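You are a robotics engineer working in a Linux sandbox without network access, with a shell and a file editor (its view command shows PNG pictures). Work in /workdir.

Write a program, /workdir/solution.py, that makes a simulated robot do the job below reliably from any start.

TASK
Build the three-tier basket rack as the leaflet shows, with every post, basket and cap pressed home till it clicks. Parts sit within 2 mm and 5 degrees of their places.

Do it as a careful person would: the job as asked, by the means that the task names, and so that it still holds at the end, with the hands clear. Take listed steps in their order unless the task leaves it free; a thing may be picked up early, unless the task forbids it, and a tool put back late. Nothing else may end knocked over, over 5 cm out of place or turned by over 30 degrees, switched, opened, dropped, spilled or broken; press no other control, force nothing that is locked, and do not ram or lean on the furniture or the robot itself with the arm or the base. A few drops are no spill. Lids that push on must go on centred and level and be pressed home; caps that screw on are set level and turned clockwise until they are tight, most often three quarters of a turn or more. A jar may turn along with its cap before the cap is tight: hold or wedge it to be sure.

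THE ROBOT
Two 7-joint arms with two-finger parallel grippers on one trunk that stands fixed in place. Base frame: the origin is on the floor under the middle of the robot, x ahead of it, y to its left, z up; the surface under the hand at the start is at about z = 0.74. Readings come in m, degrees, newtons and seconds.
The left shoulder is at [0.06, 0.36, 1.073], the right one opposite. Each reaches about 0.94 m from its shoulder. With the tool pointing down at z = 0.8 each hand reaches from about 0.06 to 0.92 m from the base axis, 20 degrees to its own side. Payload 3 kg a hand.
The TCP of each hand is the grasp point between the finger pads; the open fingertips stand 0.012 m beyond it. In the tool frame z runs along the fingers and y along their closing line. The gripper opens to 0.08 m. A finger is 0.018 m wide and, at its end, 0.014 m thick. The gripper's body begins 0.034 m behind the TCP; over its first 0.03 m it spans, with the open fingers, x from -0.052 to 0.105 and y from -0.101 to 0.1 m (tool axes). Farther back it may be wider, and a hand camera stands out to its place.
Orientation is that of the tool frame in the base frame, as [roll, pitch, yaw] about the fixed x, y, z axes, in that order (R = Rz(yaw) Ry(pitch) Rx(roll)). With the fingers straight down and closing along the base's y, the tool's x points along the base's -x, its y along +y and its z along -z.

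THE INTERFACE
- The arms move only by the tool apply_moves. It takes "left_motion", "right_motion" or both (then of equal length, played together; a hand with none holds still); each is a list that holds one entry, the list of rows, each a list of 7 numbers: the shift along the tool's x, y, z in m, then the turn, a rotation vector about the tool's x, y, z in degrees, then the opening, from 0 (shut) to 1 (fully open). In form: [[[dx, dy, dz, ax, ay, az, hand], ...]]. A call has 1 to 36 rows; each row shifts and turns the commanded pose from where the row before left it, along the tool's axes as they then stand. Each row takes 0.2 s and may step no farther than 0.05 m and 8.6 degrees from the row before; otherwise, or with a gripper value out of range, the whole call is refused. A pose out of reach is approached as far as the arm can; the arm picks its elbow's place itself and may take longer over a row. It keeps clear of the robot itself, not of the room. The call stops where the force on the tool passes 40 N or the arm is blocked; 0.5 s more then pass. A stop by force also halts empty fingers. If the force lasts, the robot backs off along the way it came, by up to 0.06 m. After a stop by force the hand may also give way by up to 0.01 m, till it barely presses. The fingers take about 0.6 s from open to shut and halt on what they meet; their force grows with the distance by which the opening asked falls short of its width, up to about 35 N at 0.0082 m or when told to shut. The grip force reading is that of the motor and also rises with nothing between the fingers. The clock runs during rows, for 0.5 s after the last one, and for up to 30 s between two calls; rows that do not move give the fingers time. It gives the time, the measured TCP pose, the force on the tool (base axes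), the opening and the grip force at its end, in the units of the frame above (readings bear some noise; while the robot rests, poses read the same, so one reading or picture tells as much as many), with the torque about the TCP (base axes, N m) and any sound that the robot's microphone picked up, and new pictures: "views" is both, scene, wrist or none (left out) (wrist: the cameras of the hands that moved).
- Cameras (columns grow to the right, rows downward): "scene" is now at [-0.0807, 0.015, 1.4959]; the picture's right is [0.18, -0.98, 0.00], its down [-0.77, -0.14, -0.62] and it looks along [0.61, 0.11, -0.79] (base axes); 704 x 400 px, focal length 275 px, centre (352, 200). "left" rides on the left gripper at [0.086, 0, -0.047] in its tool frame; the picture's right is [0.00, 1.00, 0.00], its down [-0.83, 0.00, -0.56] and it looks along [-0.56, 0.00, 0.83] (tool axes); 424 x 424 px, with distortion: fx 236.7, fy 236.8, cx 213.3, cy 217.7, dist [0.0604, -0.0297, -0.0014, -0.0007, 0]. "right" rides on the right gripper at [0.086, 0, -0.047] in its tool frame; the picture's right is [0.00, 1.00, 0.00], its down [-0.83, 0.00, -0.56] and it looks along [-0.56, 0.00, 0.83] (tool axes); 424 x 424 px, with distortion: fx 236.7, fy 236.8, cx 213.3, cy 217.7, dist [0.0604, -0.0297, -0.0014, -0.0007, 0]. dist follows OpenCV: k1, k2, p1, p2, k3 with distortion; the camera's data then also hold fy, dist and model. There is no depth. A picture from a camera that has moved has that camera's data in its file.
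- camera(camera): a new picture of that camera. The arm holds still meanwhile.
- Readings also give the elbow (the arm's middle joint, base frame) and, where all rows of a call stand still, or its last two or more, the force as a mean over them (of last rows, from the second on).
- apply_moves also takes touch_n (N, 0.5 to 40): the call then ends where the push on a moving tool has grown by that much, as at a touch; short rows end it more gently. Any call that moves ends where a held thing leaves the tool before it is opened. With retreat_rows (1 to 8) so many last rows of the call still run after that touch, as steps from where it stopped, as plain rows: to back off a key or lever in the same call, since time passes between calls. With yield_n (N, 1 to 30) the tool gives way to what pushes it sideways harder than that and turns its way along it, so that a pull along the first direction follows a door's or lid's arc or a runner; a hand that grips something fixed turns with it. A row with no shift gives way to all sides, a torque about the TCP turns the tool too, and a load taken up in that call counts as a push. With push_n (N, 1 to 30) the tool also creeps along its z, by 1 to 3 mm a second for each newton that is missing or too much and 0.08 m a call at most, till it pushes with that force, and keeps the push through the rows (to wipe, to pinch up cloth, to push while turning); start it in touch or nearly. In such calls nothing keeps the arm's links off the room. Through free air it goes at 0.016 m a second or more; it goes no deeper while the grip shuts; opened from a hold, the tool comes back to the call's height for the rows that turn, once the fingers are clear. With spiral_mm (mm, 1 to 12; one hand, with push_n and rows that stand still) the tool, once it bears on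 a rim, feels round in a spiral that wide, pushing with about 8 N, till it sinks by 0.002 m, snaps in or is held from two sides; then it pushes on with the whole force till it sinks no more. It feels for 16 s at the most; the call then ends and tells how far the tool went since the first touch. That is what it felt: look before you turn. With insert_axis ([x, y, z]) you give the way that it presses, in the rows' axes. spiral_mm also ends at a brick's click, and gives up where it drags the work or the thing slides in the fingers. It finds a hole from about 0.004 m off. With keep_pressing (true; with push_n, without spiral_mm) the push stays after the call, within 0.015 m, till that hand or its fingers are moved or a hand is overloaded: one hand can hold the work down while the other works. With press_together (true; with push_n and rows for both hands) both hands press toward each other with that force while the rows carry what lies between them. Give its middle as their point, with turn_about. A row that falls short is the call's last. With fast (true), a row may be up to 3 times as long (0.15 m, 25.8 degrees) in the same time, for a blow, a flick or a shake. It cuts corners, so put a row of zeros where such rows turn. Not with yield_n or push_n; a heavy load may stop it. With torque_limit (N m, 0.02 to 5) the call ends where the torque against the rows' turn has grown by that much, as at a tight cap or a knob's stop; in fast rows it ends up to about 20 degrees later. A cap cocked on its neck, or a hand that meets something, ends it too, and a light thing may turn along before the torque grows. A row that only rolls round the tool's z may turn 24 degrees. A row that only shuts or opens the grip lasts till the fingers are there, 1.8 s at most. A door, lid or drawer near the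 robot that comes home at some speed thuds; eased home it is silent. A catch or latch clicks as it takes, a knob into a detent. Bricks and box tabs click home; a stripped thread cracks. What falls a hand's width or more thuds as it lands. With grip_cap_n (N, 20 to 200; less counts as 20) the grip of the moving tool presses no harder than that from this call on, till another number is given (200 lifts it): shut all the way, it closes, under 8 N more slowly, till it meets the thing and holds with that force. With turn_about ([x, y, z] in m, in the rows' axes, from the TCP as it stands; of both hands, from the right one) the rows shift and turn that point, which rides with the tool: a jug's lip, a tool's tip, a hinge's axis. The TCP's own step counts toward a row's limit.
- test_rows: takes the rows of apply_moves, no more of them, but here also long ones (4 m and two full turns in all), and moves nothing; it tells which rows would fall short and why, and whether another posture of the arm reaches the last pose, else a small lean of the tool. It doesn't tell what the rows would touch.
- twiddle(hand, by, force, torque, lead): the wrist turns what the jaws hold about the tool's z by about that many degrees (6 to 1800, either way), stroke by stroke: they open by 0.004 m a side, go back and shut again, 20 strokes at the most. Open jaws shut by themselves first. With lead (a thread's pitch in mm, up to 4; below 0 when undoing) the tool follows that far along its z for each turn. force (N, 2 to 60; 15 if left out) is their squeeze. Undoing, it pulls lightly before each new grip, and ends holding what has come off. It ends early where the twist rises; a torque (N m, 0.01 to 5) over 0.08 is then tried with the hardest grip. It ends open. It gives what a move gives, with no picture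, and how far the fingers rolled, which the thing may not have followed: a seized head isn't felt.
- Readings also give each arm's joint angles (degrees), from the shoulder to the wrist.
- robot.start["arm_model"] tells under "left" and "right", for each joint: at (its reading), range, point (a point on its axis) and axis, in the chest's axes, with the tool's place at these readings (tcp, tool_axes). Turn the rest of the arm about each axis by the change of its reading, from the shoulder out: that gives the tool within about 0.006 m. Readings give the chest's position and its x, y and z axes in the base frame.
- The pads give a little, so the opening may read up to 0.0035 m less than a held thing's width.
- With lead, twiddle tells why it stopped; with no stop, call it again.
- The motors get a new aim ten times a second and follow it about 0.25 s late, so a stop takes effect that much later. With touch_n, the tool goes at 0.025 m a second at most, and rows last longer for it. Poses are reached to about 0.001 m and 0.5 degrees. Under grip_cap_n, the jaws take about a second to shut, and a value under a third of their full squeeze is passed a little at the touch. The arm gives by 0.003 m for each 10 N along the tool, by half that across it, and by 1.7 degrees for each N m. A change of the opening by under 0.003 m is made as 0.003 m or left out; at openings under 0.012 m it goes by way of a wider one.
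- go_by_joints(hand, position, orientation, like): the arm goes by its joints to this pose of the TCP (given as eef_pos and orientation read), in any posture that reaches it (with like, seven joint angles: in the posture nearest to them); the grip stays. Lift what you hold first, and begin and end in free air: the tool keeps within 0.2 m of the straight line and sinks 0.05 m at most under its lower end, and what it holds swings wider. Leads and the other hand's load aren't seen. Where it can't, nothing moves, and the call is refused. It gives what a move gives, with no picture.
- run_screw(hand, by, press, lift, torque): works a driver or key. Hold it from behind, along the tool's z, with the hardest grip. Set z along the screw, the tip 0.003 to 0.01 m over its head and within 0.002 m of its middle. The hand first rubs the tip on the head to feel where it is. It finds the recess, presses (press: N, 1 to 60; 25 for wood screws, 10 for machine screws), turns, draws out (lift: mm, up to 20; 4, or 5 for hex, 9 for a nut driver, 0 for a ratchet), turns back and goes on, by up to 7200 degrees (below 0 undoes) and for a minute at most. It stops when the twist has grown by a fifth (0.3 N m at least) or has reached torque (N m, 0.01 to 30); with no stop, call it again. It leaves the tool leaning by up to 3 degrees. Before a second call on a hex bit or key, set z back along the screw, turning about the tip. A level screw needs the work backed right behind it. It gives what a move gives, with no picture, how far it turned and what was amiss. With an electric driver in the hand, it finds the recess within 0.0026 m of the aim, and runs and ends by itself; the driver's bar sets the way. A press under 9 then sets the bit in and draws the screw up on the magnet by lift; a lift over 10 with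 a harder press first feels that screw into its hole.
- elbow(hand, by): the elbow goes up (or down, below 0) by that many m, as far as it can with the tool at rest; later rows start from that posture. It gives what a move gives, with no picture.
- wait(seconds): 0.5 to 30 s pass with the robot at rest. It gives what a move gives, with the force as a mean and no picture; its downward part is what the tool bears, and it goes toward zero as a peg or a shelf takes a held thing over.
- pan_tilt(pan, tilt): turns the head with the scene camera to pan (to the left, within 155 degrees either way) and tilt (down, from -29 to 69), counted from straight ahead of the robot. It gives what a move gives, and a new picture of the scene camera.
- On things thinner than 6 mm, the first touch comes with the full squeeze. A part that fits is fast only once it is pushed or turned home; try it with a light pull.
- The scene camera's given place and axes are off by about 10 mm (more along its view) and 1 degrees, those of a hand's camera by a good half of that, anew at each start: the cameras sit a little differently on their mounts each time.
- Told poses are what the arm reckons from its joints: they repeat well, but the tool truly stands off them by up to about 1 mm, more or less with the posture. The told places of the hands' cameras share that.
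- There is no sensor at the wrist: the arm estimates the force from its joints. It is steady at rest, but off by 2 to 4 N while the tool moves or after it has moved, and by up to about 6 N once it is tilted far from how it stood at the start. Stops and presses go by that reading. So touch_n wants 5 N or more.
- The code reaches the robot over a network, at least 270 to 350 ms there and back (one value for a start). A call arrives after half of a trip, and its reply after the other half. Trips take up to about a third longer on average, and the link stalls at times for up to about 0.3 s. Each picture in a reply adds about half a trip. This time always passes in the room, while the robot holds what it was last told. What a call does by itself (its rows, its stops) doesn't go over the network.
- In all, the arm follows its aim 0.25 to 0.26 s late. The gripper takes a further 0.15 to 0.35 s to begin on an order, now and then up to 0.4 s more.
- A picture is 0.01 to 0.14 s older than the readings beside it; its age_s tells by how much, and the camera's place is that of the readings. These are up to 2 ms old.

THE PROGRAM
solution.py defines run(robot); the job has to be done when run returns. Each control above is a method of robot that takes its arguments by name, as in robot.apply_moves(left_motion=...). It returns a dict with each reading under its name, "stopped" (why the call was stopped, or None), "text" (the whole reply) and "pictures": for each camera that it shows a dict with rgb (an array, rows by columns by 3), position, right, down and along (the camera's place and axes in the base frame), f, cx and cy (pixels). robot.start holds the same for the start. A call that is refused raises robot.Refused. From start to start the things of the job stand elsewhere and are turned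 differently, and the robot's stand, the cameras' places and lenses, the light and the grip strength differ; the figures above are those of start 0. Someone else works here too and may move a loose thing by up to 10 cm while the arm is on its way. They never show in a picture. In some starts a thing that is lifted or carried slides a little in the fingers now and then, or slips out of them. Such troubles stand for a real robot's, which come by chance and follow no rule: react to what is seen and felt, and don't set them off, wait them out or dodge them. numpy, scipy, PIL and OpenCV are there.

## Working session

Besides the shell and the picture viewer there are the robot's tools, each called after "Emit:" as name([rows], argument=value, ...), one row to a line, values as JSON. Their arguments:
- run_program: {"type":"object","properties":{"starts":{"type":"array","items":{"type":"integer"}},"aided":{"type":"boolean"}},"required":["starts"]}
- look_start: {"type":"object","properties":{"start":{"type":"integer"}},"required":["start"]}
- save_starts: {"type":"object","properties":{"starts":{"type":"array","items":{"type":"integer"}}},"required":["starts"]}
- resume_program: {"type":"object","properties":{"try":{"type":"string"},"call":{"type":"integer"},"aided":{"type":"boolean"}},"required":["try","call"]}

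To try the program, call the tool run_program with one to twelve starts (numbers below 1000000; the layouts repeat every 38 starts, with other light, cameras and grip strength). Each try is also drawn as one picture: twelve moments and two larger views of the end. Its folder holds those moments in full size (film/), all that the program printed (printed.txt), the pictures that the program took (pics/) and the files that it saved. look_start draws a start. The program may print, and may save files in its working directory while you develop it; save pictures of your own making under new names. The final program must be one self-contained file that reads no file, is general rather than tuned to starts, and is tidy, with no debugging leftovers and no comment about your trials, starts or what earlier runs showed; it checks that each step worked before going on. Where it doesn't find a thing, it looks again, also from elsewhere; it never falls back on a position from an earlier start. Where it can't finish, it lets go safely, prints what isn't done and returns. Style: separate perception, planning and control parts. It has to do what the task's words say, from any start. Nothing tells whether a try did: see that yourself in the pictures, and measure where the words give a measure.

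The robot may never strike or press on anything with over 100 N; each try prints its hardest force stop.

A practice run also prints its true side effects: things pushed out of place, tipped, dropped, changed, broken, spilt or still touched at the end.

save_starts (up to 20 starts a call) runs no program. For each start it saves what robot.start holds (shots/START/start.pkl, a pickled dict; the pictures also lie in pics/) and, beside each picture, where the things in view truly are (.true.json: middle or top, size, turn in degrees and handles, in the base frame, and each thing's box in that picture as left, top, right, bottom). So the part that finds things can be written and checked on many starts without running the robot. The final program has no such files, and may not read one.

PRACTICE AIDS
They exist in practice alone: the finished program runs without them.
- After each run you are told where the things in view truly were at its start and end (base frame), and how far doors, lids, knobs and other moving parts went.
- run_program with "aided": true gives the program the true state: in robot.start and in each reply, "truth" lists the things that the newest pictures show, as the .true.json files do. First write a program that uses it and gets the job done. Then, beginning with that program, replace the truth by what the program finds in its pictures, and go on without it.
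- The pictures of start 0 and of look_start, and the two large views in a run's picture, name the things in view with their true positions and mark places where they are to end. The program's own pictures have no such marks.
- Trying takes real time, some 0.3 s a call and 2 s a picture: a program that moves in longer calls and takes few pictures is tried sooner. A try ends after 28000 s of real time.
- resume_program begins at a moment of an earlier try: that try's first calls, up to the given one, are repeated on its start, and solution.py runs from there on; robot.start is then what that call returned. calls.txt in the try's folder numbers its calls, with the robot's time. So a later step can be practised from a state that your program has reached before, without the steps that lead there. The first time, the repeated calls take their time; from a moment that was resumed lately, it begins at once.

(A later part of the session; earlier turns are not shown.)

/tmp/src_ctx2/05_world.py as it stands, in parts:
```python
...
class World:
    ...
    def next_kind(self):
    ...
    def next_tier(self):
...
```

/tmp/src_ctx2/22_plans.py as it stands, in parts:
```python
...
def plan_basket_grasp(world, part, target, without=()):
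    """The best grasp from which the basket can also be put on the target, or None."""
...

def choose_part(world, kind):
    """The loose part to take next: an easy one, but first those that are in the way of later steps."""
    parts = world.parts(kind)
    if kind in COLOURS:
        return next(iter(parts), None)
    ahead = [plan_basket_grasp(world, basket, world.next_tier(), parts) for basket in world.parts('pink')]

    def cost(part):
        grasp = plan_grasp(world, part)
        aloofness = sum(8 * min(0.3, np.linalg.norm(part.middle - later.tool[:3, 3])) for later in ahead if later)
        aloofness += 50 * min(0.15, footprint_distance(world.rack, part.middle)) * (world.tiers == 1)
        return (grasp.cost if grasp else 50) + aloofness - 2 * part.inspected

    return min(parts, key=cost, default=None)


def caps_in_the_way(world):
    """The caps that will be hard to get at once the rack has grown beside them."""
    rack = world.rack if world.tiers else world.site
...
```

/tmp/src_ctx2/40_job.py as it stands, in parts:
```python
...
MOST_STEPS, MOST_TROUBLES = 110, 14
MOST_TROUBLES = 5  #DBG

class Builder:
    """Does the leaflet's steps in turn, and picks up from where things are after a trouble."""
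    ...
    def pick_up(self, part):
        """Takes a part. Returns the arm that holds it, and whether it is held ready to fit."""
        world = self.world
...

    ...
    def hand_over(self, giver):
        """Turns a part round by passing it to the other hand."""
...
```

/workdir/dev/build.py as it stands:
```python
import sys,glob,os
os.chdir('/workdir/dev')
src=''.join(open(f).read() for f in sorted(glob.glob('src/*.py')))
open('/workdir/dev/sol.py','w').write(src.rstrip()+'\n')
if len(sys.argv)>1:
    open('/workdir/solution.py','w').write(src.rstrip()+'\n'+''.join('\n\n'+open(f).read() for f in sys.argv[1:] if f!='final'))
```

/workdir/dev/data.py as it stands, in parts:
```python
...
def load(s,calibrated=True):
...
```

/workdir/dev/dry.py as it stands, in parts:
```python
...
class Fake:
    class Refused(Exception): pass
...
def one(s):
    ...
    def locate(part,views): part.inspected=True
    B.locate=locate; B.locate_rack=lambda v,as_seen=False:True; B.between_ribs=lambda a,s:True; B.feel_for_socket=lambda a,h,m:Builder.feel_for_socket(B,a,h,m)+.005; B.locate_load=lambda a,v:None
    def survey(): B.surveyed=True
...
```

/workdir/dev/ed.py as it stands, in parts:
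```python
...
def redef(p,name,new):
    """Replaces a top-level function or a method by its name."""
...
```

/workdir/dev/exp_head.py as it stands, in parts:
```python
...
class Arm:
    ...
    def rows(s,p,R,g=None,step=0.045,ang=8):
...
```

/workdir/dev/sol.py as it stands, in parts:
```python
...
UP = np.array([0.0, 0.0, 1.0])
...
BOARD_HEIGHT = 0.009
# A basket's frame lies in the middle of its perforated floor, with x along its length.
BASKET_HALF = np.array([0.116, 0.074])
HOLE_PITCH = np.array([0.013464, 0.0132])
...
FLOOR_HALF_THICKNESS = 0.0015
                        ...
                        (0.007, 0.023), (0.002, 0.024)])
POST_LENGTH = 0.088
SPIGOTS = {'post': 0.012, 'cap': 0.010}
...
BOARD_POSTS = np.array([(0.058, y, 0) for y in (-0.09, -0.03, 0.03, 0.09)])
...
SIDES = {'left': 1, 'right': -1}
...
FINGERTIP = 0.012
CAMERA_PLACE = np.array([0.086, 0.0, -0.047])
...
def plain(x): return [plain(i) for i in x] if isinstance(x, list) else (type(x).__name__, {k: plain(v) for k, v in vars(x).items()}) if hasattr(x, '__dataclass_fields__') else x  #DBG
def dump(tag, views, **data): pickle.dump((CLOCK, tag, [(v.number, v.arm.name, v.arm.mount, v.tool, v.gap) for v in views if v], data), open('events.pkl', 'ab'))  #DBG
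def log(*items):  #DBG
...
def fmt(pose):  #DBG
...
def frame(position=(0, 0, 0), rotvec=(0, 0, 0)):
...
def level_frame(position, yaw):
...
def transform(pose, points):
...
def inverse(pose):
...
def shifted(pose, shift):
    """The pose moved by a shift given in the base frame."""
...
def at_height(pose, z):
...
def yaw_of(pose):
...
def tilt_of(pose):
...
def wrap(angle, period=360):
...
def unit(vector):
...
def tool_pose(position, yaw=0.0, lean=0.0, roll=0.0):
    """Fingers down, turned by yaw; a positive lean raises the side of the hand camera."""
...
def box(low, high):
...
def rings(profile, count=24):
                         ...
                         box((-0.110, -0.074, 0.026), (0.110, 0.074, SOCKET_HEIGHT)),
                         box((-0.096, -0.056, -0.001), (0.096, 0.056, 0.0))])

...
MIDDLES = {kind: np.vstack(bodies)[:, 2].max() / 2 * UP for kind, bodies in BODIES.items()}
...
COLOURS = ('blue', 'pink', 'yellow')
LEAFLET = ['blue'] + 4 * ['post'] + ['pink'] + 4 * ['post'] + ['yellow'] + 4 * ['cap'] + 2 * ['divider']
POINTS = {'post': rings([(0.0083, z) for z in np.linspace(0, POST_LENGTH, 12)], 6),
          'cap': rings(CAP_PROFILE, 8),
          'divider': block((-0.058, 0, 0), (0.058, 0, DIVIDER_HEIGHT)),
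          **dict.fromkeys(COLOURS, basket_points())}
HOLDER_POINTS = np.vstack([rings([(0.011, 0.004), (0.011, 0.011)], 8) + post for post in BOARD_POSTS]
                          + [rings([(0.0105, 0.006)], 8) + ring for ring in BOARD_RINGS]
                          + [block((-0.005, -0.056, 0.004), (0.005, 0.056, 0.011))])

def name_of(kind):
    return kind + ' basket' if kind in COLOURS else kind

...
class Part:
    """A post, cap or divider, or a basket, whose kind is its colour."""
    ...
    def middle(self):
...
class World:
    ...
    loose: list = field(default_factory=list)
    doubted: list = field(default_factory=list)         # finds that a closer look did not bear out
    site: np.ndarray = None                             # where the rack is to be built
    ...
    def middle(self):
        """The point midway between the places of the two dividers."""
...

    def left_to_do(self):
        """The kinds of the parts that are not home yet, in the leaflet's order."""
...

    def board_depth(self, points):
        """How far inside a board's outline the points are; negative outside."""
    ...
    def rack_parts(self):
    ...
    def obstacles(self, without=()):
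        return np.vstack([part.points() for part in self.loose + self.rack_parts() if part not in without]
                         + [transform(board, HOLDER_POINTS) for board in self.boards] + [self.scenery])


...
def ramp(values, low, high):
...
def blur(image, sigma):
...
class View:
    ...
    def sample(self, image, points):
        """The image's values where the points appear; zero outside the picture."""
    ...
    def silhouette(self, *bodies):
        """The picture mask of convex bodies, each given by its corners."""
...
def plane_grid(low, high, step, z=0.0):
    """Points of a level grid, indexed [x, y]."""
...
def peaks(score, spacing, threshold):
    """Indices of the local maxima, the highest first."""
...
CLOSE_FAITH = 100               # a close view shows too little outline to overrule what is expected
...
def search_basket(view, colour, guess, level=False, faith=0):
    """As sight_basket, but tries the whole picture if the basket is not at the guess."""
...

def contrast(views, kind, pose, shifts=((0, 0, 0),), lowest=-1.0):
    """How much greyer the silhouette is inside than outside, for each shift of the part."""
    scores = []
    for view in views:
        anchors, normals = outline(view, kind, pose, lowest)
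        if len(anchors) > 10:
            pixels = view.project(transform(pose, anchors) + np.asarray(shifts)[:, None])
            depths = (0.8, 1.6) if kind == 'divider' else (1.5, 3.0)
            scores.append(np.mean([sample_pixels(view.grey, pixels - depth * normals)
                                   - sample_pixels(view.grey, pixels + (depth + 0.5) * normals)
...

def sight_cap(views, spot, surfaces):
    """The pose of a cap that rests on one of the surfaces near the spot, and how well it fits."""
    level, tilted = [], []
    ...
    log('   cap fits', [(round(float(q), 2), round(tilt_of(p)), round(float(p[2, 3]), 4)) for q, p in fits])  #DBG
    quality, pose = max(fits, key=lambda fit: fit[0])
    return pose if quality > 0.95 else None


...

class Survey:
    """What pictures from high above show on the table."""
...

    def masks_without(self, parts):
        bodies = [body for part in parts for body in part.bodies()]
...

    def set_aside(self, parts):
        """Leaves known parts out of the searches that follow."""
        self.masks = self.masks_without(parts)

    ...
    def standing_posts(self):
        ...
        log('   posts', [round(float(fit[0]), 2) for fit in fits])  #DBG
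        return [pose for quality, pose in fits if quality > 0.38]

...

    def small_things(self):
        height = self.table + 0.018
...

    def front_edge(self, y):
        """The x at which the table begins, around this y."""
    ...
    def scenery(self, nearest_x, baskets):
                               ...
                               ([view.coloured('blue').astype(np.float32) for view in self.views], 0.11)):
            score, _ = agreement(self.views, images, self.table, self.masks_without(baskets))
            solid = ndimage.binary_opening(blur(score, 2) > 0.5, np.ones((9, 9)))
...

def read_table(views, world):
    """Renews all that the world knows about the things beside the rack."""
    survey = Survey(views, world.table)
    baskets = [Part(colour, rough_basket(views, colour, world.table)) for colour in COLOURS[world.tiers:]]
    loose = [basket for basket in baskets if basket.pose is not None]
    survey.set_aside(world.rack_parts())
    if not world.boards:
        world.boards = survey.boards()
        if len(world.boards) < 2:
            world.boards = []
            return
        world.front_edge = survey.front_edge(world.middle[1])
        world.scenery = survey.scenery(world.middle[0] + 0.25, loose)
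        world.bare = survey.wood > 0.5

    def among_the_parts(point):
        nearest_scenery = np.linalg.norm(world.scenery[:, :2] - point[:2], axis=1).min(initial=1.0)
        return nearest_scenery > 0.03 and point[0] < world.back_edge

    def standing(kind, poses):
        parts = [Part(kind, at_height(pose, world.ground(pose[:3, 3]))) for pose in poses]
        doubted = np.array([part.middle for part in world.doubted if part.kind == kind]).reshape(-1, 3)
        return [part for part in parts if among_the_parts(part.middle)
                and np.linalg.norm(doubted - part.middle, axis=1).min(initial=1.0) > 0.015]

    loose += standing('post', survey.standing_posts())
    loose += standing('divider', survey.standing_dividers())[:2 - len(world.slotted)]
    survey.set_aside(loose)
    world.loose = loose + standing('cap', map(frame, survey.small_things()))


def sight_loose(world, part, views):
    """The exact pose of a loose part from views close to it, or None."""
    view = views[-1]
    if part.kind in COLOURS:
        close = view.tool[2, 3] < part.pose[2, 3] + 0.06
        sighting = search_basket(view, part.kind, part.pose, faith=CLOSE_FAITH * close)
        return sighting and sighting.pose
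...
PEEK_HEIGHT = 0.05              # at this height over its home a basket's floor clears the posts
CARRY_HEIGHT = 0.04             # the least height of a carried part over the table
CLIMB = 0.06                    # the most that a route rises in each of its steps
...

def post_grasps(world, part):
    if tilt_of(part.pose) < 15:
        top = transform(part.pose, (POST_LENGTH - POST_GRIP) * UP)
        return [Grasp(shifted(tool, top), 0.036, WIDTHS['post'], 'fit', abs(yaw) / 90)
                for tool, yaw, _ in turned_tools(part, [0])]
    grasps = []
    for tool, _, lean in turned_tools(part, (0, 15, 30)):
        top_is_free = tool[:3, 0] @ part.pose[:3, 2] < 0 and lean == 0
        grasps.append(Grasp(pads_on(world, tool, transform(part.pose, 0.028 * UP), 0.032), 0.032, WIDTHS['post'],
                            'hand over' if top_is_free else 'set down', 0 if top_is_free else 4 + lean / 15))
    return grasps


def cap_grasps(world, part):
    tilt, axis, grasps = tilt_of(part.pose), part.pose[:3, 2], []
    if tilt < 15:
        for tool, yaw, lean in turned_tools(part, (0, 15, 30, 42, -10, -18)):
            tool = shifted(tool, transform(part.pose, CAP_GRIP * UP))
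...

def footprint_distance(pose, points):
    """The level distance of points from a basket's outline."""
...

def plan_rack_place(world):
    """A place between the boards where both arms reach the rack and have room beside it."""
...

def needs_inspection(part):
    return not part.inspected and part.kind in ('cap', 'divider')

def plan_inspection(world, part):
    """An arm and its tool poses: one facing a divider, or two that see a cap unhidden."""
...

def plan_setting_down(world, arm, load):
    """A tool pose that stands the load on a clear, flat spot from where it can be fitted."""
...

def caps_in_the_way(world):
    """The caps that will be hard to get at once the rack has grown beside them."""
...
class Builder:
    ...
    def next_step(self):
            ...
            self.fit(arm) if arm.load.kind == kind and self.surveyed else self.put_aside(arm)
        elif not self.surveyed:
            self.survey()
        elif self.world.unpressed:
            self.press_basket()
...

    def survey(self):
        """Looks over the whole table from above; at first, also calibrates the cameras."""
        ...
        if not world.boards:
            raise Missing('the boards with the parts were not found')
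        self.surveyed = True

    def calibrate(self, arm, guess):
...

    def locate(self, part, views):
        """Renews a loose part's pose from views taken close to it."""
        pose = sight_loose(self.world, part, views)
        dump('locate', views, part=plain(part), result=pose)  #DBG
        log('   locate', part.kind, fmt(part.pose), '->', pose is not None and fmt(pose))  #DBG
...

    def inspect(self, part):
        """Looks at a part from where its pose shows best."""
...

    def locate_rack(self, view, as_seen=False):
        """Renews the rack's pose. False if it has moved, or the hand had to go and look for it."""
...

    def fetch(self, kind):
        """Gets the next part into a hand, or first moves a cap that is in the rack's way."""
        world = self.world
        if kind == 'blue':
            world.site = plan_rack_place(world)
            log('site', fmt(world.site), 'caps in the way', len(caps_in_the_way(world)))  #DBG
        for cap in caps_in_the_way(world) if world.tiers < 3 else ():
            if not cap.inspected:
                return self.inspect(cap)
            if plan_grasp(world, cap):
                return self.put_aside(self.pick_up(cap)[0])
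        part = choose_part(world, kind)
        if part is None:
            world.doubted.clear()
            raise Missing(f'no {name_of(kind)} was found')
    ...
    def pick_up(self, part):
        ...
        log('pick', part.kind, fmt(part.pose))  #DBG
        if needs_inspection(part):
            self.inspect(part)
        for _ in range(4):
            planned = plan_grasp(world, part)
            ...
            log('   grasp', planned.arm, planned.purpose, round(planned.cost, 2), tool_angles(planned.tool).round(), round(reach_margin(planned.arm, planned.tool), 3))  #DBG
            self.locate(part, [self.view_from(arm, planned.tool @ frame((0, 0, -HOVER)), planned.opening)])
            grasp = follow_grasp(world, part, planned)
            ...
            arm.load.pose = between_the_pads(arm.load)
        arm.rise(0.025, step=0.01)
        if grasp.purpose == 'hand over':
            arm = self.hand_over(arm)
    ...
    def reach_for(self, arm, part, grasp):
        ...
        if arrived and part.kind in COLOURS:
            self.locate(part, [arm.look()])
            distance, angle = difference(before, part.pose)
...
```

View /tmp/m1.png

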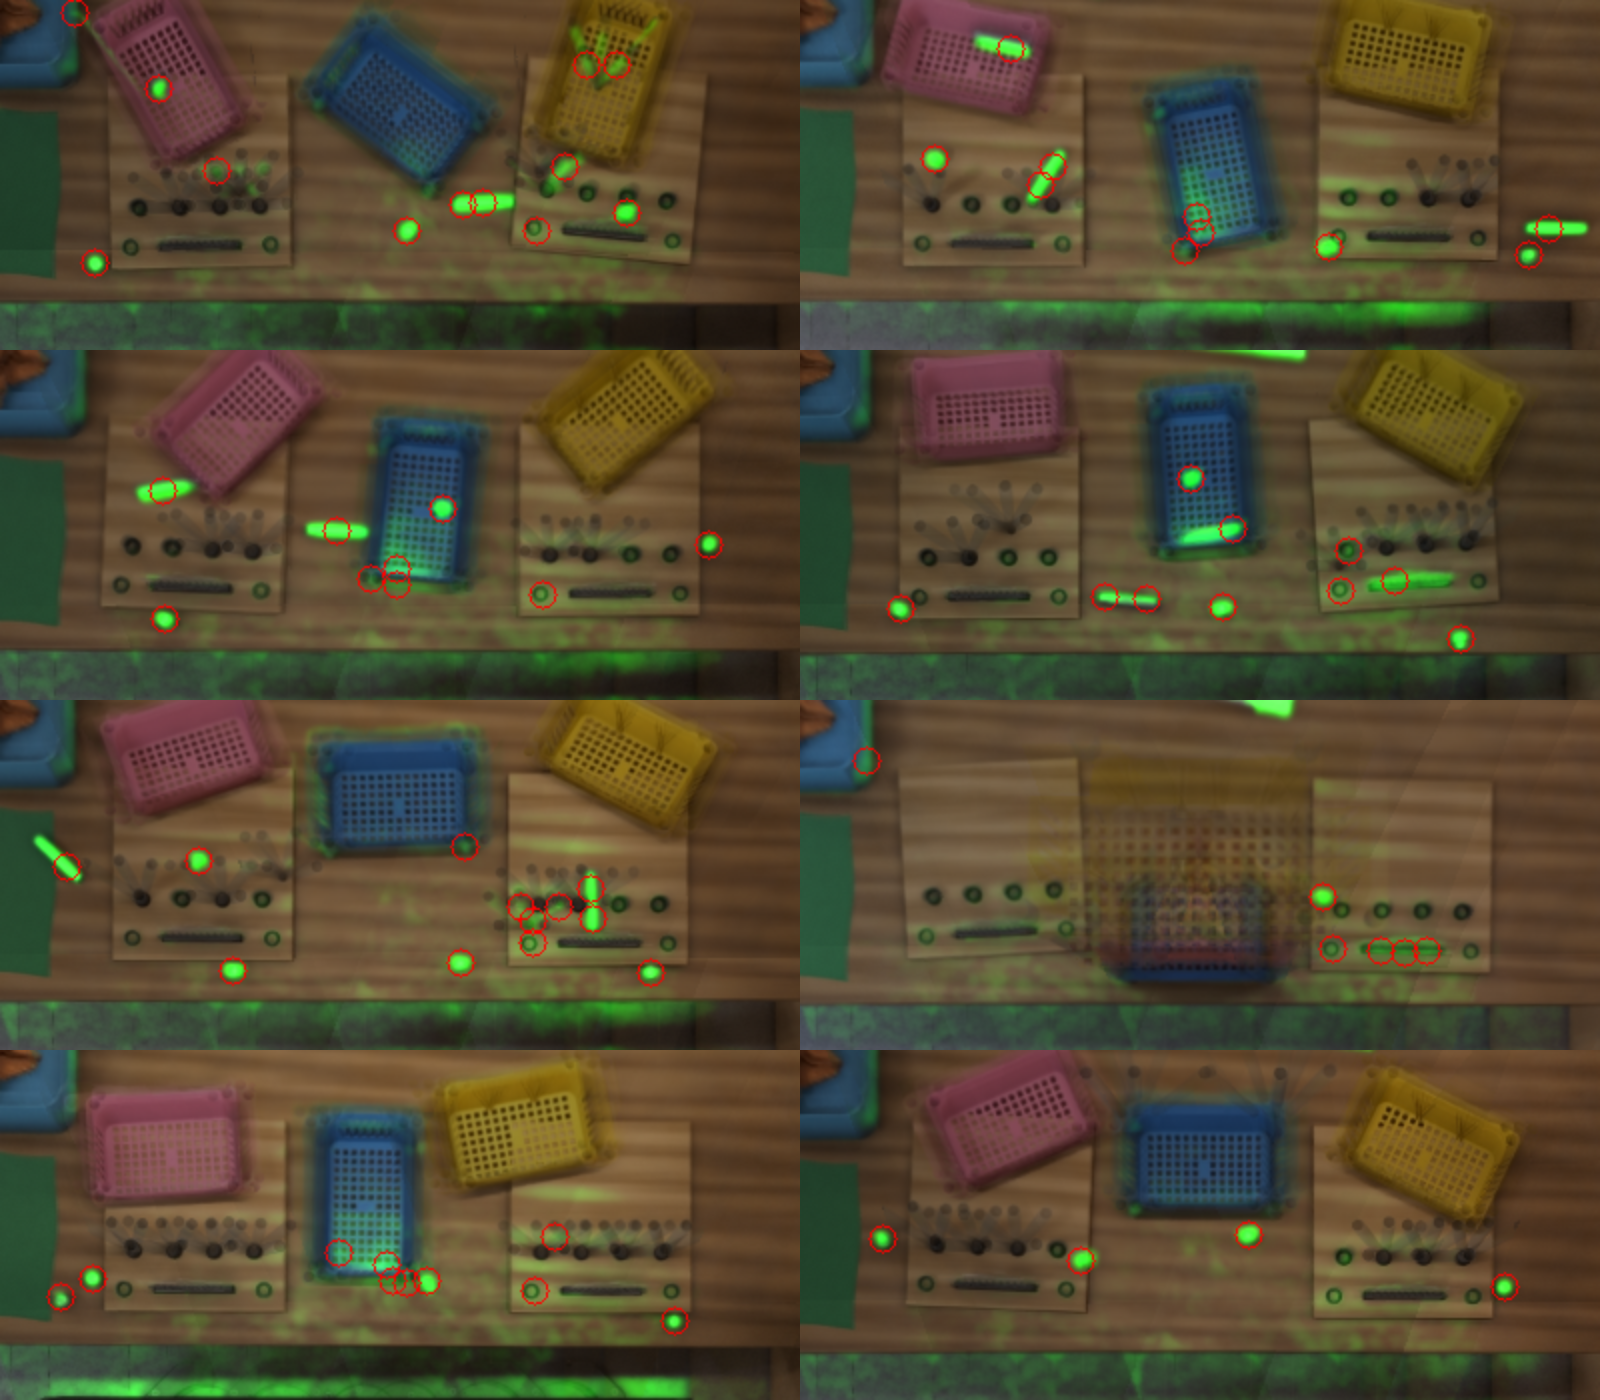

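```bash
cd /workdir/dev; ./pe <<'EOF'
# ---- world
sub('00_head.py','BASKET_HALF = np.array([0.116, 0.074])','BASKET_HALF, FLOOR_HALF = np.array([0.116, 0.074]), np.array([0.096, 0.056])')
sub('00_head.py','POST_LENGTH = 0.088','POST_LENGTH, POST_RADIUS = 0.088, 0.0083')
sub('05_world.py',"box((-0.096, -0.056, -0.001), (0.096, 0.056, 0.0))])","box((*-FLOOR_HALF, -0.001), (*FLOOR_HALF, 0.0))])") if False else None
sub('04_shapes.py',"box((-0.096, -0.056, -0.001), (0.096, 0.056, 0.0))])","box((*-FLOOR_HALF, -0.001), (*FLOOR_HALF, 0.0))])")
sub('05_world.py',"rings([(0.0083, z)","rings([(POST_RADIUS, z)")
sub('05_world.py',"    doubted: list","    spots: list = field(default_factory=list)           # pale things that await a closer look\n    doubted: list")
redef('05_world.py','ground','''    def open_baskets(self):
        return [part.pose for part in self.loose if part.kind in COLOURS] + [self.rack] * (self.tiers > 0)

    def ground(self, points, margin=0.0):
        """The height of the table, board or basket floor at the points; the margin widens the latter two."""
        height = self.table + BOARD_HEIGHT * (self.board_depth(points) > -margin)
        for basket in self.open_baskets():
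            local = transform(inverse(basket), points)
            height = np.where((np.abs(local[..., :2]) < FLOOR_HALF + margin).all(-1),
                              points[..., 2] - local[..., 2] + FLOOR_HALF_THICKNESS, height)
        return height
''')
sub('05_world.py','''    def board_depth(''','''    def missing(self):
        """The kinds of small parts of which fewer are known than are still needed."""
        return [kind for kind in WIDTH_ORDER if len(self.parts(kind)) < self.left_to_do().count(kind)]

    def board_depth('''.replace('WIDTH_ORDER',"('post', 'cap', 'divider')"))
sub('05_world.py','''+ [transform(board, HOLDER_POINTS) for board in self.boards] + [self.scenery])''','''+ [transform(board, HOLDER_POINTS) for board in self.boards]
                         + [spot + POINTS['cap'] for spot in self.spots] + [self.scenery])''')
# ---- parts
sub('12_parts.py',"def contrast(views, kind, pose, shifts=((0, 0, 0),), lowest=-1.0):\n","def contrast(views, kind, pose, shifts=((0, 0, 0),), lowest=-1.0, depths=None):\n")
sub('12_parts.py',"    scores = []\n    for view in views:\n        anchors, normals = outline(view, kind, pose, lowest)","    scores, depths = [], depths or ((0.8, 1.6) if kind == 'divider' else (1.5, 3.0))\n    for view in views:\n        anchors, normals = outline(view, kind, pose, lowest)")
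sub('12_parts.py',"            depths = (0.8, 1.6) if kind == 'divider' else (1.5, 3.0)\n","")
sub('12_parts.py','''def sight_cap(views, spot, surfaces):
    """The pose of a cap that rests on one of the surfaces near the spot, and how well it fits."""''','''def fit_cap(views, spot, surfaces):
    """The best fit of a cap that rests on one of the surfaces near the spot: (quality, pose)."""''')
sub('12_parts.py','''    quality, pose = max(fits, key=lambda fit: fit[0])
    return pose if quality > 0.95 else None
''','''    return max(fits, key=lambda fit: fit[0])


def fallen_poses(kind, spot):
    """The ways in which a dropped post or divider can come to rest with its middle over a spot."""
    if kind == 'post':
        tilts, turns, half_thickness = (90, 78, 102, 65, 115), range(0, 180, 6), POST_RADIUS
    else:
        tilts, turns, half_thickness = (90,), range(0, 360, 6), 0.001
    lying = [level_frame(spot + half_thickness * UP, turn) @ frame(rotvec=(np.radians(tilt), 0, 0))
             for tilt in tilts for turn in turns]
    return [shifted(pose @ frame(-MIDDLES[kind]), abs(pose[2, 2]) * MIDDLES[kind]) for pose in lying] + \\
        [frame(spot)] * (kind == 'post')


def fit_fallen(views, kind, spot, surfaces):
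    """The best fit of a dropped post or divider that covers the spot: (quality, pose)."""
    choices = []
    for surface in surfaces:
        for pose in fallen_poses(kind, np.r_[spot[:2], surface]):
            shifts = (spot - transform(pose, POINTS[kind])) * [1, 1, 0]
            scores = contrast(views, kind, pose, shifts, depths=(6,))
            choices.append((scores.max(), shifted(pose, shifts[scores.argmax()])))
    starts = [pose for _, pose in sorted(choices, key=lambda choice: -choice[0])[:4]]
    if kind == 'post':
        starts += [end_for_end(pose) for pose in starts if tilt_of(pose) > 45]
    doubts = (0.004, 0.004, 0.004, 5, 5, 0.01 if kind == 'post' else 5)
    fits = [fit_outline(views, kind, pose, doubts, reaches=(8, 5, 3, 2, 2)) for pose in starts]
    fits = [(share + contrast(views, kind, pose)[0], pose) for pose, share in fits]
    log('   fallen fits', kind, [(round(float(q), 2), round(tilt_of(p)), round(np.degrees(np.arctan2(p[1, 2], p[0, 2])))) for q, p in fits])  #DBG
    return max(fits, key=lambda fit: fit[0])
''')
sub('12_parts.py','''def fit_cap(''','''def end_for_end(post):
    return post @ frame(POST_LENGTH * UP, (np.pi, 0, 0))


def fit_cap(''')
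# ---- survey
sub('13_survey.py','''class Survey:''','''def pale_patches(view, z):
    """A mask of what is pale and about as broad as a small part, if it lies at the height z."""
    def opened(image, width):
        radius = int(np.clip(0.42 * width * view.focal[0] / (view.position[2] - z), 1, 50))
        return cv2.morphologyEx(image, cv2.MORPH_OPEN, cv2.getStructuringElement(cv2.MORPH_ELLIPSE, (2 * radius + 1,) * 2))

    pale = opened(blur(view.pale, 0.6), 0.009)
    return pale - opened(pale, 0.075)


def masks_without(views, parts):
    bodies = [body for part in parts for body in part.bodies()]
    return [view.clear * (1 - cv2.dilate(view.silhouette(*bodies), np.ones((5, 5)))) for view in views]


def find_spots(views, world):
    """Where pale things lie that are not known parts, the surest first."""
    grid = plane_grid(MAP_LOW, MAP_HIGH, MAP_STEP, world.table)
    grid[..., 2] = world.ground(grid)
    middles = grid + 0.012 * UP
    known = [part for part in world.loose + world.rack_parts() if part.kind not in COLOURS]
    seen = np.array([(view.sample(mask, middles) > 0.99) & (unit(view.position - middles)[..., 2] > 0.55)
                     for view, mask in zip(views, masks_without(views, known))])
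    votes = -np.sort(-(seen * [view.sample(pale_patches(view, world.table), middles) for view in views]), axis=0)
    better_half = np.maximum((seen.sum(0) + 1) // 2, 2)
    score = blur(np.take_along_axis(votes.cumsum(0), better_half[None] - 1, 0)[0] / better_half, 1.0)
    log('   spots', [round(float(score[tuple(c)]), 2) for c in peaks(score, 11, 0.3) if world.within_bounds(grid[tuple(c)])])  #DBG
    return [spot for spot in grid[tuple(peaks(score, 11, 0.42).T)] if world.within_bounds(spot)]


class Survey:''')
redef('13_survey.py','masks_without','''XX''') if False else None
s=open('/workdir/dev/src/13_survey.py').read()
a=s.index('    def masks_without(self, parts):'); b=s.index('    def set_aside')
s=s[:a]+s[b:]
s=s.replace('self.masks_without(parts)','masks_without(self.views, parts)').replace('self.masks_without(baskets)','masks_without(self.views, baskets)')
a=s.index('    def small_things(self):'); b=s.index('    def front_edge')
s=s[:a]+s[b:]
s=s.replace('if quality > 0.38]','if quality > 0.46]')
open('/workdir/dev/src/13_survey.py','w').write(s)
sub('05_world.py','''    def left_to_do(self):''','''    def within_bounds(self, point):
        """Whether a point lies where parts are looked for."""
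        nearest_scenery = np.linalg.norm(self.scenery[:, :2] - point[:2], axis=1).min(initial=1.0)
        return nearest_scenery > 0.03 and self.front_edge < point[0] < self.back_edge \\
            and abs(point[1] - self.middle[1]) < 0.65

    def left_to_do(self):''')
redef('13_survey.py','read_table','''def read_table(views, world):
    """Renews all that the world knows about the things beside the rack."""
    survey = Survey(views, world.table)
    survey.set_aside(world.rack_parts())
    baskets = [Part(colour, rough_basket(views, colour, world.table)) for colour in COLOURS[world.tiers:]]
    world.loose = [basket for basket in baskets if basket.pose is not None]
    if not world.boards:
        world.boards = survey.boards()
        if len(world.boards) < 2:
            world.boards = []
            return
        world.front_edge = survey.front_edge(world.middle[1])
        world.scenery = survey.scenery(world.middle[0] + 0.25, world.loose)
        grid = plane_grid(MAP_LOW, MAP_HIGH, MAP_STEP, world.table)
        world.bare = np.any([survey.wood > 0.5] + [footprint_distance(basket.pose, grid) < 0.04
                                                   for basket in world.loose], 0)

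    def standing(kind, poses):
        parts = [Part(kind, at_height(pose, world.ground(pose[:3, 3]))) for pose in poses]
        doubted = np.array([part.middle for part in world.doubted if part.kind == kind]).reshape(-1, 3)
        return [part for part in parts if world.within_bounds(part.middle)
                and np.linalg.norm(doubted - part.middle, axis=1).min(initial=1.0) > 0.015
                ][:world.left_to_do().count(kind)]

    world.loose += standing('post', survey.standing_posts()) + standing('divider', survey.standing_dividers())
    world.spots = find_spots(views, world)


def sight_spot(world, views, spot):
    """The part that views from close by show at a spot, or None."""
    surfaces = {round(float(world.ground(spot, margin)), 4) for margin in (0.02, -0.02)}
    fits = [(*(fit_cap(views, spot, surfaces) if kind == 'cap' else fit_fallen(views, kind, spot, surfaces)), kind)
            for kind in world.missing()]
    quality, pose, kind = max(fits, key=lambda fit: fit[0])
    part = Part(kind, pose, inspected=True)
    return part if quality > 0.95 and not world.known_at(part.middle) else None
''')
redef('13_survey.py','sight_loose','''def sight_loose(part, view):
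    """The exact pose of a loose part from a view close to it, or None."""
    if part.kind in COLOURS:
        close = view.tool[2, 3] < part.pose[2, 3] + 0.06
        sighting = search_basket(view, part.kind, part.pose, faith=CLOSE_FAITH * close)
        return sighting and sighting.pose
    if part.kind == 'post' and tilt_of(part.pose) < 2.5:
        return sight_post([view], part.pose)
    if part.kind == 'divider' and tilt_of(part.pose) < 15:
        return follow_divider(view, part.pose) if part.inspected else sight_divider([view], part.pose)
    return follow(view, part.kind, part.pose)
''')
sub('05_world.py','''    def board_depth(''','''    def known_at(self, point):
        """Whether a small part that is known already takes up this point."""
        return any(np.linalg.norm(part.points() - point, axis=1).min() < 0.012
                   for part in self.loose + self.rack_parts() if part.kind not in COLOURS)

    def board_depth(''')
# footprint_distance goes to geometry
s=open('/workdir/dev/src/22_plans.py').read()
a=s.index('def footprint_distance'); b=s.index('def plan_rack_place'); fp=s[a:b]
open('/workdir/dev/src/22_plans.py','w').write(s[:a]+s[b:])
sub('05_world.py','def name_of(',fp+'def name_of(')
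# ---- plans
sub('20_reach.py','CARRY_HEIGHT = 0.04 ','CARRY_HEIGHT = 0.065')
redef('22_plans.py','post_grasps','''def post_grasps(world, part):
    if tilt_of(part.pose) < 15:
        top = transform(part.pose, (POST_LENGTH - POST_GRIP) * UP)
        return [Grasp(shifted(tool, top), 0.036, WIDTHS['post'], 'fit', abs(yaw) / 90)
                for tool, yaw, _ in turned_tools(part, [0])]
    grasps = []
    for (tool, _, lean), along in itertools.product(turned_tools(part, (0, 15, 30, 42, -18)),
                                                    (0.028, 0.044, 0.018, 0.06, 0.08)):
        point = transform(part.pose, along * UP)
        top_is_free = tool[:3, 0] @ part.pose[:3, 2] < -0.9 and along < 0.05 and lean <= 0
        tool = pads_on(world, tool, point, 0.03)
        shallow = transform(tool, FINGERTIP * UP)[2] - point[2]
        if shallow < 0.004:
            grasps.append(Grasp(tool, 0.03, WIDTHS['post'], 'hand over' if top_is_free and shallow < 0 else 'set down',
                                4 * (not top_is_free) + 8 * (shallow > 0) + abs(lean) / 15 + 30 * abs(along - 0.03)))
    return grasps
''')
redef('22_plans.py','needs_inspection','')
redef('22_plans.py','plan_inspection','''def facing_view(divider):
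    """An arm, and its tool pose for a look at the face of a standing divider."""
    arm = max(SIDES, key=lambda arm: SIDES[arm] * divider.middle[1])
    return arm, tool_pose(divider.pose[:3, 3] + 0.125 * UP, wrap(yaw_of(divider.pose) + 90, 180))


def plan_inspection(world, spot):
    """An arm and two tool poses from which it sees a spot unhidden, or None."""
    target = spot + MIDDLES['cap']
    points = world.obstacles()
    points = points[np.abs(points - target).max(1) < 0.45]
    screens = cKDTree(points[points[:, 2] > spot[2] + 0.027])
    least_height = 0.11 if 'post' in world.missing() else 0.09
    stands = [(0.02, least_height), (0.02, 0.13), (-0.04, 0.13), (0.07, 0.13), (0.12, 0.13), (0.05, 0.2), (0.05, 0.27)]
    choices = []
    for arm, yaw, (ahead, above) in itertools.product(SIDES, np.arange(-180, 180, 20), stands):
        tool = tool_pose(target, yaw) @ frame((ahead, 0, -above))
        cost = pose_cost(world, arm, tool, 0.06, points, least_room=0.01)
        if np.isfinite(cost):
            sight_line = target + np.outer(np.linspace(-0.12, 1, 30), transform(tool, CAMERA_PLACE) - target)
            hidden = 1 - ramp(screens.query(sight_line)[0].min(), 0.005, 0.025)
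            floor_behind = sight_line[0, 0] - 0.02 < world.front_edge
            choices.append((cost + 4 * hidden + 2 * floor_behind + 8 * above + abs(yaw) / 300
                            + 10 * abs(ahead - 0.02), arm, yaw, tool))
    pairs = [(first[0] + second[0], first[1], [first[3], second[3]])
             for first, second in itertools.combinations(choices, 2)
             if first[1] == second[1] and 55 < abs(wrap(first[2] - second[2])) < 125]
    return min(pairs, key=lambda pair: pair[0])[1:] if pairs else None


def hiding_places(world):
    """Spots that pictures from high above show badly: in the baskets, and under their rims."""
    nooks = [(0, 0, 0), (0, 0.07, 0), (0, -0.07, 0), (0.112, 0, 0), (-0.112, 0, 0)]
    points = [point for basket in world.open_baskets()[::-1] for point in transform(basket, nooks)]
    return [np.r_[point[:2], world.ground(point)] for point in points]
''')
redef('22_plans.py','plan_setting_down','''def clear_spots(world, arm, load, next_arms):
    """Flat, bare spots on which the arm could put its load for one of the next arms, each with a cost."""
    rack = world.rack if world.tiers else world.site
    spots = plane_grid(MAP_LOW, MAP_HIGH, 0.015, world.table).reshape(-1, 3)
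    radius = 0.035 * (load.kind != 'cap' and abs(load.pose[2, 2]) < 0.7)
    flat = cv2.erode(world.bare.astype(np.uint8), np.ones((17, 17)))
    depth, to_edge = world.board_depth(spots), spots[:, 0] - world.front_edge - radius
    to_rack = np.minimum(footprint_distance(rack, spots), footprint_distance(world.site, spots)) - radius
    room = cKDTree(world.obstacles()[:, :2]).query(spots[:, :2])[0] - radius
    usable = (((depth > 0.025 + radius) | ((depth < -0.02 - radius) & (map_values(flat, spots) > 0.99)))
              & (to_edge > 0.04) & (spots[:, 0] < world.back_edge - 0.03) & (room > 0.025)
              & (to_rack > (CAP_ROOM + 0.012 if world.tiers < 3 else 0.05)))

    def margin(name, spot):
        aside = spot[1] - world.middle[1]
        return min(reach_margin(name, tool_pose(spot + 0.05 * UP)), WORK_WIDTH - 0.02 - abs(aside),
                   MOST_ACROSS - 0.01 + SIDES[name] * aside)

    reach = np.full(len(spots), -1.0)
    reach[usable] = [min(margin(arm, spot), max(margin(other, spot) for other in next_arms)) for spot in spots[usable]]
    costs = (3 * (1 - ramp(room, 0.03, 0.09)) + 3 * (1 - ramp(reach, 0, 0.1)) + 2 * (1 - ramp(to_edge, 0.045, 0.1))
             + 3 * (1 - ramp(to_rack, 0.05, 0.2)) + 3 * np.linalg.norm(spots - rack[:3, 3], axis=1))
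    return sorted(zip(costs[reach > 0], spots[reach > 0]), key=lambda item: item[0])


def plan_setting_down(world, arm, load):
    """A tool pose that puts the load, upright if it can, on a clear spot from where it can be fitted."""
    points, axis = world.obstacles(), load.pose[:3, 2]
    next_arms = fitting_arms(world, load.kind) or list(SIDES)
    if abs(axis[1]) > 0.5:
        leans = [0.0]
    elif load.kind == 'cap' or abs(righting_lean(axis)) < 15:
        leans = np.clip(righting_lean(axis), *SETTING_LEANS) * np.array([1, 0.7, 0])
    else:
        leans = [np.clip(wrap(righting_lean(axis) + 90, 180), *SETTING_LEANS)]
    spots = clear_spots(world, arm, load, next_arms) or clear_spots(world, arm, load, [arm])
    for lean in leans:
        choices = []
        for tried, (spot_cost, spot) in enumerate(spots[:300]):
            if tried >= 25 and choices:
                break
            for yaw in np.arange(-180, 180, 30):
                tool = tool_pose((0, 0, 0), yaw, lean)
                body = transform(tool, np.vstack(load.bodies()))
                tool = shifted(tool, np.r_[spot[:2] - transform(tool, load.middle)[:2], world.ground(spot) - body[:, 2].min()])
                cost = pose_cost(world, arm, tool, 0.036, points, least_room=0.008)
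                if np.isfinite(cost):
                    choices.append((cost + spot_cost + abs(wrap(yaw + 45 * SIDES[arm])) / 180, tool))
        choices.sort(key=lambda choice: choice[0])
        for _, tool in choices[:20]:
            if rate_grasps(world, Part(load.kind, tool @ load.pose), next_arms):
                return tool
        if choices:
            return choices[0][1]
    return None


def plan_lift(world, arm, tool, load):
    """Waypoints that lift a load that was just gripped, drawing it out first if it lies under a rim."""
    if load.kind in COLOURS or abs((tool @ load.pose)[2, 2]) > 0.7:
        return [shifted(tool, 0.025 * UP)]
    points = world.obstacles()
    overhead = points[points[:, 2] > transform(tool, load.points())[:, 2].max() + 0.005]
    shifts = [np.zeros(3)] + [reach * np.array([np.cos(a), np.sin(a), 0])
                              for reach in (0.02, 0.04) for a in np.arange(8) * np.pi / 4]
    shift = max(shifts, key=lambda shift: min(0.003, clearance(arm, shifted(tool, shift + 0.025 * UP), 0.016, overhead, load))
                - 0.01 * np.linalg.norm(shift))
    return [shifted(tool, shift + height * UP) for height in (0.004, 0.025)]
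''')
redef('22_plans.py','caps_in_the_way','''def in_the_way(world):
    """The small parts that will be hard to get at once the rack has grown, or are in its baskets."""
    def matters(part):
        if any(footprint_distance(basket, part.middle) == 0 for basket in world.open_baskets()):
            return True
        if part.kind == 'post':
            return tilt_of(part.pose) > 15 or world.board_depth(part.middle) < 0
        return part.kind == 'cap' and footprint_distance(world.site, part.middle) < CAP_ROOM

    return [part for part in world.loose if part.kind not in COLOURS and world.tiers < 3 and matters(part)]
''')
# ---- job
sub('40_job.py',"""        elif not self.surveyed:
            self.survey()
""","""        elif not self.surveyed:
            self.take_stock()
""")
sub('40_job.py',"""    def survey(self):""",'''    def take_stock(self):
        """Finds the parts that are still to be fitted, looking closer as long as one is missing."""
        world = self.world
        self.survey()
        self.identify_spots()
        for place in hiding_places(world):
            views = self.inspect(place) if world.missing() else None
            if views:
                world.spots = find_spots(views, world)
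                dump('nook', views, world=plain(world))  #DBG
                self.identify_spots()
        log('stock', {k: len(world.parts(k)) for k in POINTS})  #DBG
        self.surveyed = True

    def identify_spots(self):
        world = self.world
        while world.spots and world.missing():
            spot = world.spots[0]
            views = None if world.known_at(spot + 0.01 * UP) else self.inspect(spot)
            part = views and sight_spot(world, views, spot)
            if views: dump('spot', views, world=plain(world), spot=spot, result=plain(part)); log('   spot', spot.round(3), part and (part.kind, fmt(part.pose)))  #DBG
            world.loose += [part] if part else []
            del world.spots[0]
        world.spots = []

    def inspect(self, spot):
        """Two views of a spot from close by, or None if the hands cannot get near."""
        plan = plan_inspection(self.world, spot)
        return plan and [self.view_from(self.arms[plan[0]], pose) for pose in plan[1]]

    def survey(self):''')
sub('40_job.py',"""            raise Missing('the boards with the parts were not found')
        self.surveyed = True
""","""            raise Missing('the boards with the parts were not found')
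""")
s=open('/workdir/dev/src/40_job.py').read()
a=s.index('    def inspect(self, part):'); b=s.index('    def locate_rack')
s=s[:a]+s[b:]
s=s.replace('''    def locate(self, part, views):
        """Renews a loose part's pose from views taken close to it."""
        pose = sight_loose(self.world, part, views)
        dump('locate', views,''','''    def locate(self, part, view):
        """Renews a loose part's pose from a view close to it."""
        pose = sight_loose(part, view)
        dump('locate', [view],''')
s=s.replace("self.locate(part, [self.view_from(arm, planned.tool @ frame((0, 0, -HOVER)), planned.opening)])","self.locate(part, self.view_from(arm, planned.tool @ frame((0, 0, -HOVER)), planned.opening))")
s=s.replace("self.locate(part, [arm.look()])","self.locate(part, arm.look())")
s=s.replace("""        if needs_inspection(part):
            self.inspect(part)
""","""        if part.kind == 'divider' and not part.inspected:
            name, pose = facing_view(part)
            self.locate(part, self.view_from(self.arms[name], pose))
""")
s=s.replace("        arm.rise(0.025, step=0.01)\n","        arm.move(*plan_lift(world, arm.name, arm.aim, arm.load), step=0.01)\n")
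open('/workdir/dev/src/40_job.py','w').write(s)
redef('40_job.py','fetch','''    def fetch(self, kind):
        """Gets the next part into a hand, or first one that is in the way."""
        world = self.world
        if kind == 'blue':
            world.site = plan_rack_place(world)
            log('site', fmt(world.site), 'in the way', len(in_the_way(world)))  #DBG
        part = next((part for part in in_the_way(world) if plan_grasp(world, part)), None) or choose_part(world, kind)
        if part is None:
            world.doubted.clear()
            raise Missing(f'no {name_of(kind)} was found')
        arm, purpose = self.pick_up(part)
        if purpose == 'set down':
            self.put_aside(arm)
''')
EOF
python3 build.py; python3 -m pyflakes sol.py 2>/dev/null | head; grep -n "purpose" src/40_job.py
```

```text
206:        arm, purpose = self.pick_up(part)
207:        if purpose == 'set down':
223:            log('   grasp', planned.arm, planned.purpose, round(planned.cost, 2), tool_angles(planned.tool).round(), round(reach_margin(planned.arm, planned.tool), 3))  #DBG
237:        if grasp.purpose == 'hand over':
239:        return arm, grasp.purpose
```

```bash
cd /workdir/dev; ./pe <<'EOF'
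redef('22_plans.py','in_the_way','''def in_the_way(world, part):
    """Whether a cap will be hard to get at once the rack has grown, or a post has strayed from its holder."""
    if part.kind == 'cap':
        return world.tiers < 3 and footprint_distance(world.site, part.middle) < CAP_ROOM
    holders = np.vstack([transform(board, BOARD_POSTS) for board in world.boards])
    return part.kind == 'post' == world.next_kind() and np.linalg.norm(holders - part.pose[:3, 3], axis=1).min() > 0.012
''')
redef('22_plans.py','choose_part','''def choose_part(world, kind):
    """The loose part to take next: an easy one, but first those that are in the way of later steps."""
    for part in world.loose:
        if world.in_a_basket(part) or (in_the_way(world, part) and plan_grasp(world, part)):
            return part
    parts = world.parts(kind)
    if kind in COLOURS:
        return next(iter(parts), None)
    ahead = [plan_basket_grasp(world, basket, world.next_tier(), parts) for basket in world.parts('pink')]

    def cost(part):
        grasp = plan_grasp(world, part)
        aloofness = sum(8 * min(0.3, np.linalg.norm(part.middle - later.tool[:3, 3])) for later in ahead if later)
        aloofness += 50 * min(0.15, footprint_distance(world.rack, part.middle)) * (world.tiers == 1)
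        return (grasp.cost if grasp else 50) + aloofness

    return min(parts, key=cost, default=None)
''')
sub('05_world.py','''    def known_at(''','''    def in_a_basket(self, part):
        return part.kind not in COLOURS and any(footprint_distance(basket, part.middle) == 0 and part.middle[2] > basket[2, 3] + 0.004
                                                for basket in self.open_baskets())

    def known_at(''')
redef('40_job.py','fetch','''    def fetch(self, kind):
        """Gets the next part into a hand, or first one that is in the way."""
        world = self.world
        if kind == 'blue':
            world.site = plan_rack_place(world)
            log('site', fmt(world.site))  #DBG
        part = choose_part(world, kind)
        if part is None:
            world.doubted.clear()
            raise Missing(f'no {name_of(kind)} was found')
        arm, purpose = self.pick_up(part)
        if purpose == 'hand over':
            arm = self.hand_over(arm)
        if purpose != 'fit' and (purpose, part.kind) != ('hand over', 'post'):
            self.put_aside(arm)
''')
sub('40_job.py','''        if grasp.purpose == 'hand over':
            arm = self.hand_over(arm)
''','')
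sub('40_job.py','Returns the arm that holds it, and whether it is held ready to fit.','Returns the arm that holds it, and what that hold is good for.')
sub('40_job.py','MOST_TROUBLES = 5  #DBG','MOST_TROUBLES = 9  #DBG')
EOF
cat > inject.py <<'EOF'
DROP_KINDS, DROP_CHANCE, DROP_MOST, STOP_AT = ('post', 'cap'), .4, 5, None
class Dropper:
    """Practice only: lets a carried part go at a random row of its route."""
    def __init__(s, robot): s.robot = robot; s.at = None; s.n = 0; s.rng = np.random.default_rng(int(robot.start['pictures']['left']['rgb'].sum()) % 100000)
    def __getattr__(s, k): return getattr(s.robot, k)
    def apply_moves(s, **k):
        key = next(x for x in k if x.endswith('_motion')); rows = k[key][0]
        if s.at is None: return s.robot.apply_moves(**k)
        if s.at >= len(rows): s.at -= len(rows); return s.robot.apply_moves(**k)
        at, s.at = s.at, None; rows = rows[:at + 4]
        for r in rows[at:]: r[6] = s.gap / .08 + .1
        s.robot.apply_moves(**{key: [rows]}); r = s.robot.apply_moves(**{key: [[[0] * 7] * 3]})
        log('INJECT', np.round(r[key[:-7] + '_eef_pos'], 3)); r['stopped'] = 'injected drop'; return r
_go, _run, _step = Builder.go, run, Builder.next_step
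def go(self, arm, goal, pivot=(0, 0, 0)):
    d = arm.robot
    if arm.load and arm.load.kind in DROP_KINDS and d.n < DROP_MOST and self.fresh and d.rng.random() < DROP_CHANCE:
        W = plan_route(self.world, arm.name, arm.aim, goal, arm.opening, arm.load, pivot)
        d.at = int(d.rng.integers(max(1, sum(len(tool_path(arm.name, a, b)) for a, b in zip([arm.aim, *W], W)) - 1))); d.n += 1; d.gap = arm.held_gap
    if arm.load: self.fresh = False
    try: _go(self, arm, goal, pivot)
    finally: d.at = None
def step(self):
    if STOP_AT and self.world.next_kind() == STOP_AT: raise self.arms['left'].robot.Refused('stop')
    self.fresh = any(a.load for a in self.arms.values()); _step(self)
Builder.go, Builder.next_step = go, step
def run(robot): _run(Dropper(robot))
EOF
sed -i 's/B.locate=locate;/B.locate=locate; B.take_stock=lambda:setattr(B,"surveyed",True);/' dry.py; ./py -W ignore dry.py 4 23 7 19 0 11 2>&1 | cut -c1-250
```

```text
4 left 0 sim 645 aside 4 ho 0 rim 0 room 0.005 right t=107 blue | reach 0.004 right t=598 divider []
23 left 0 sim 594 aside 2 ho 0 rim 0 room 0.003 left t=198 pink | reach -0.002 right t=351 yellow []
7 left 0 sim 596 aside 3 ho 0 rim 0 room 0.003 right t=42 post []
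19 left 0 sim 627 aside 3 ho 2 rim 0 room 0.003 right t=167 pink | reach -0.071 left t=451 cap []
0 left 0 sim 586 aside 1 ho 2 rim 0 reach -0.071 left t=410 cap []
11 left 0 sim 631 aside 5 ho 0 rim 0 room 0.001 left t=426 cap []
```

```bash
cd /workdir/dev; python3 build.py /workdir/dev/inject.py; python3 -c "import ast;ast.parse(open('/workdir/solution.py').read())"
```

```text
(no output)
```

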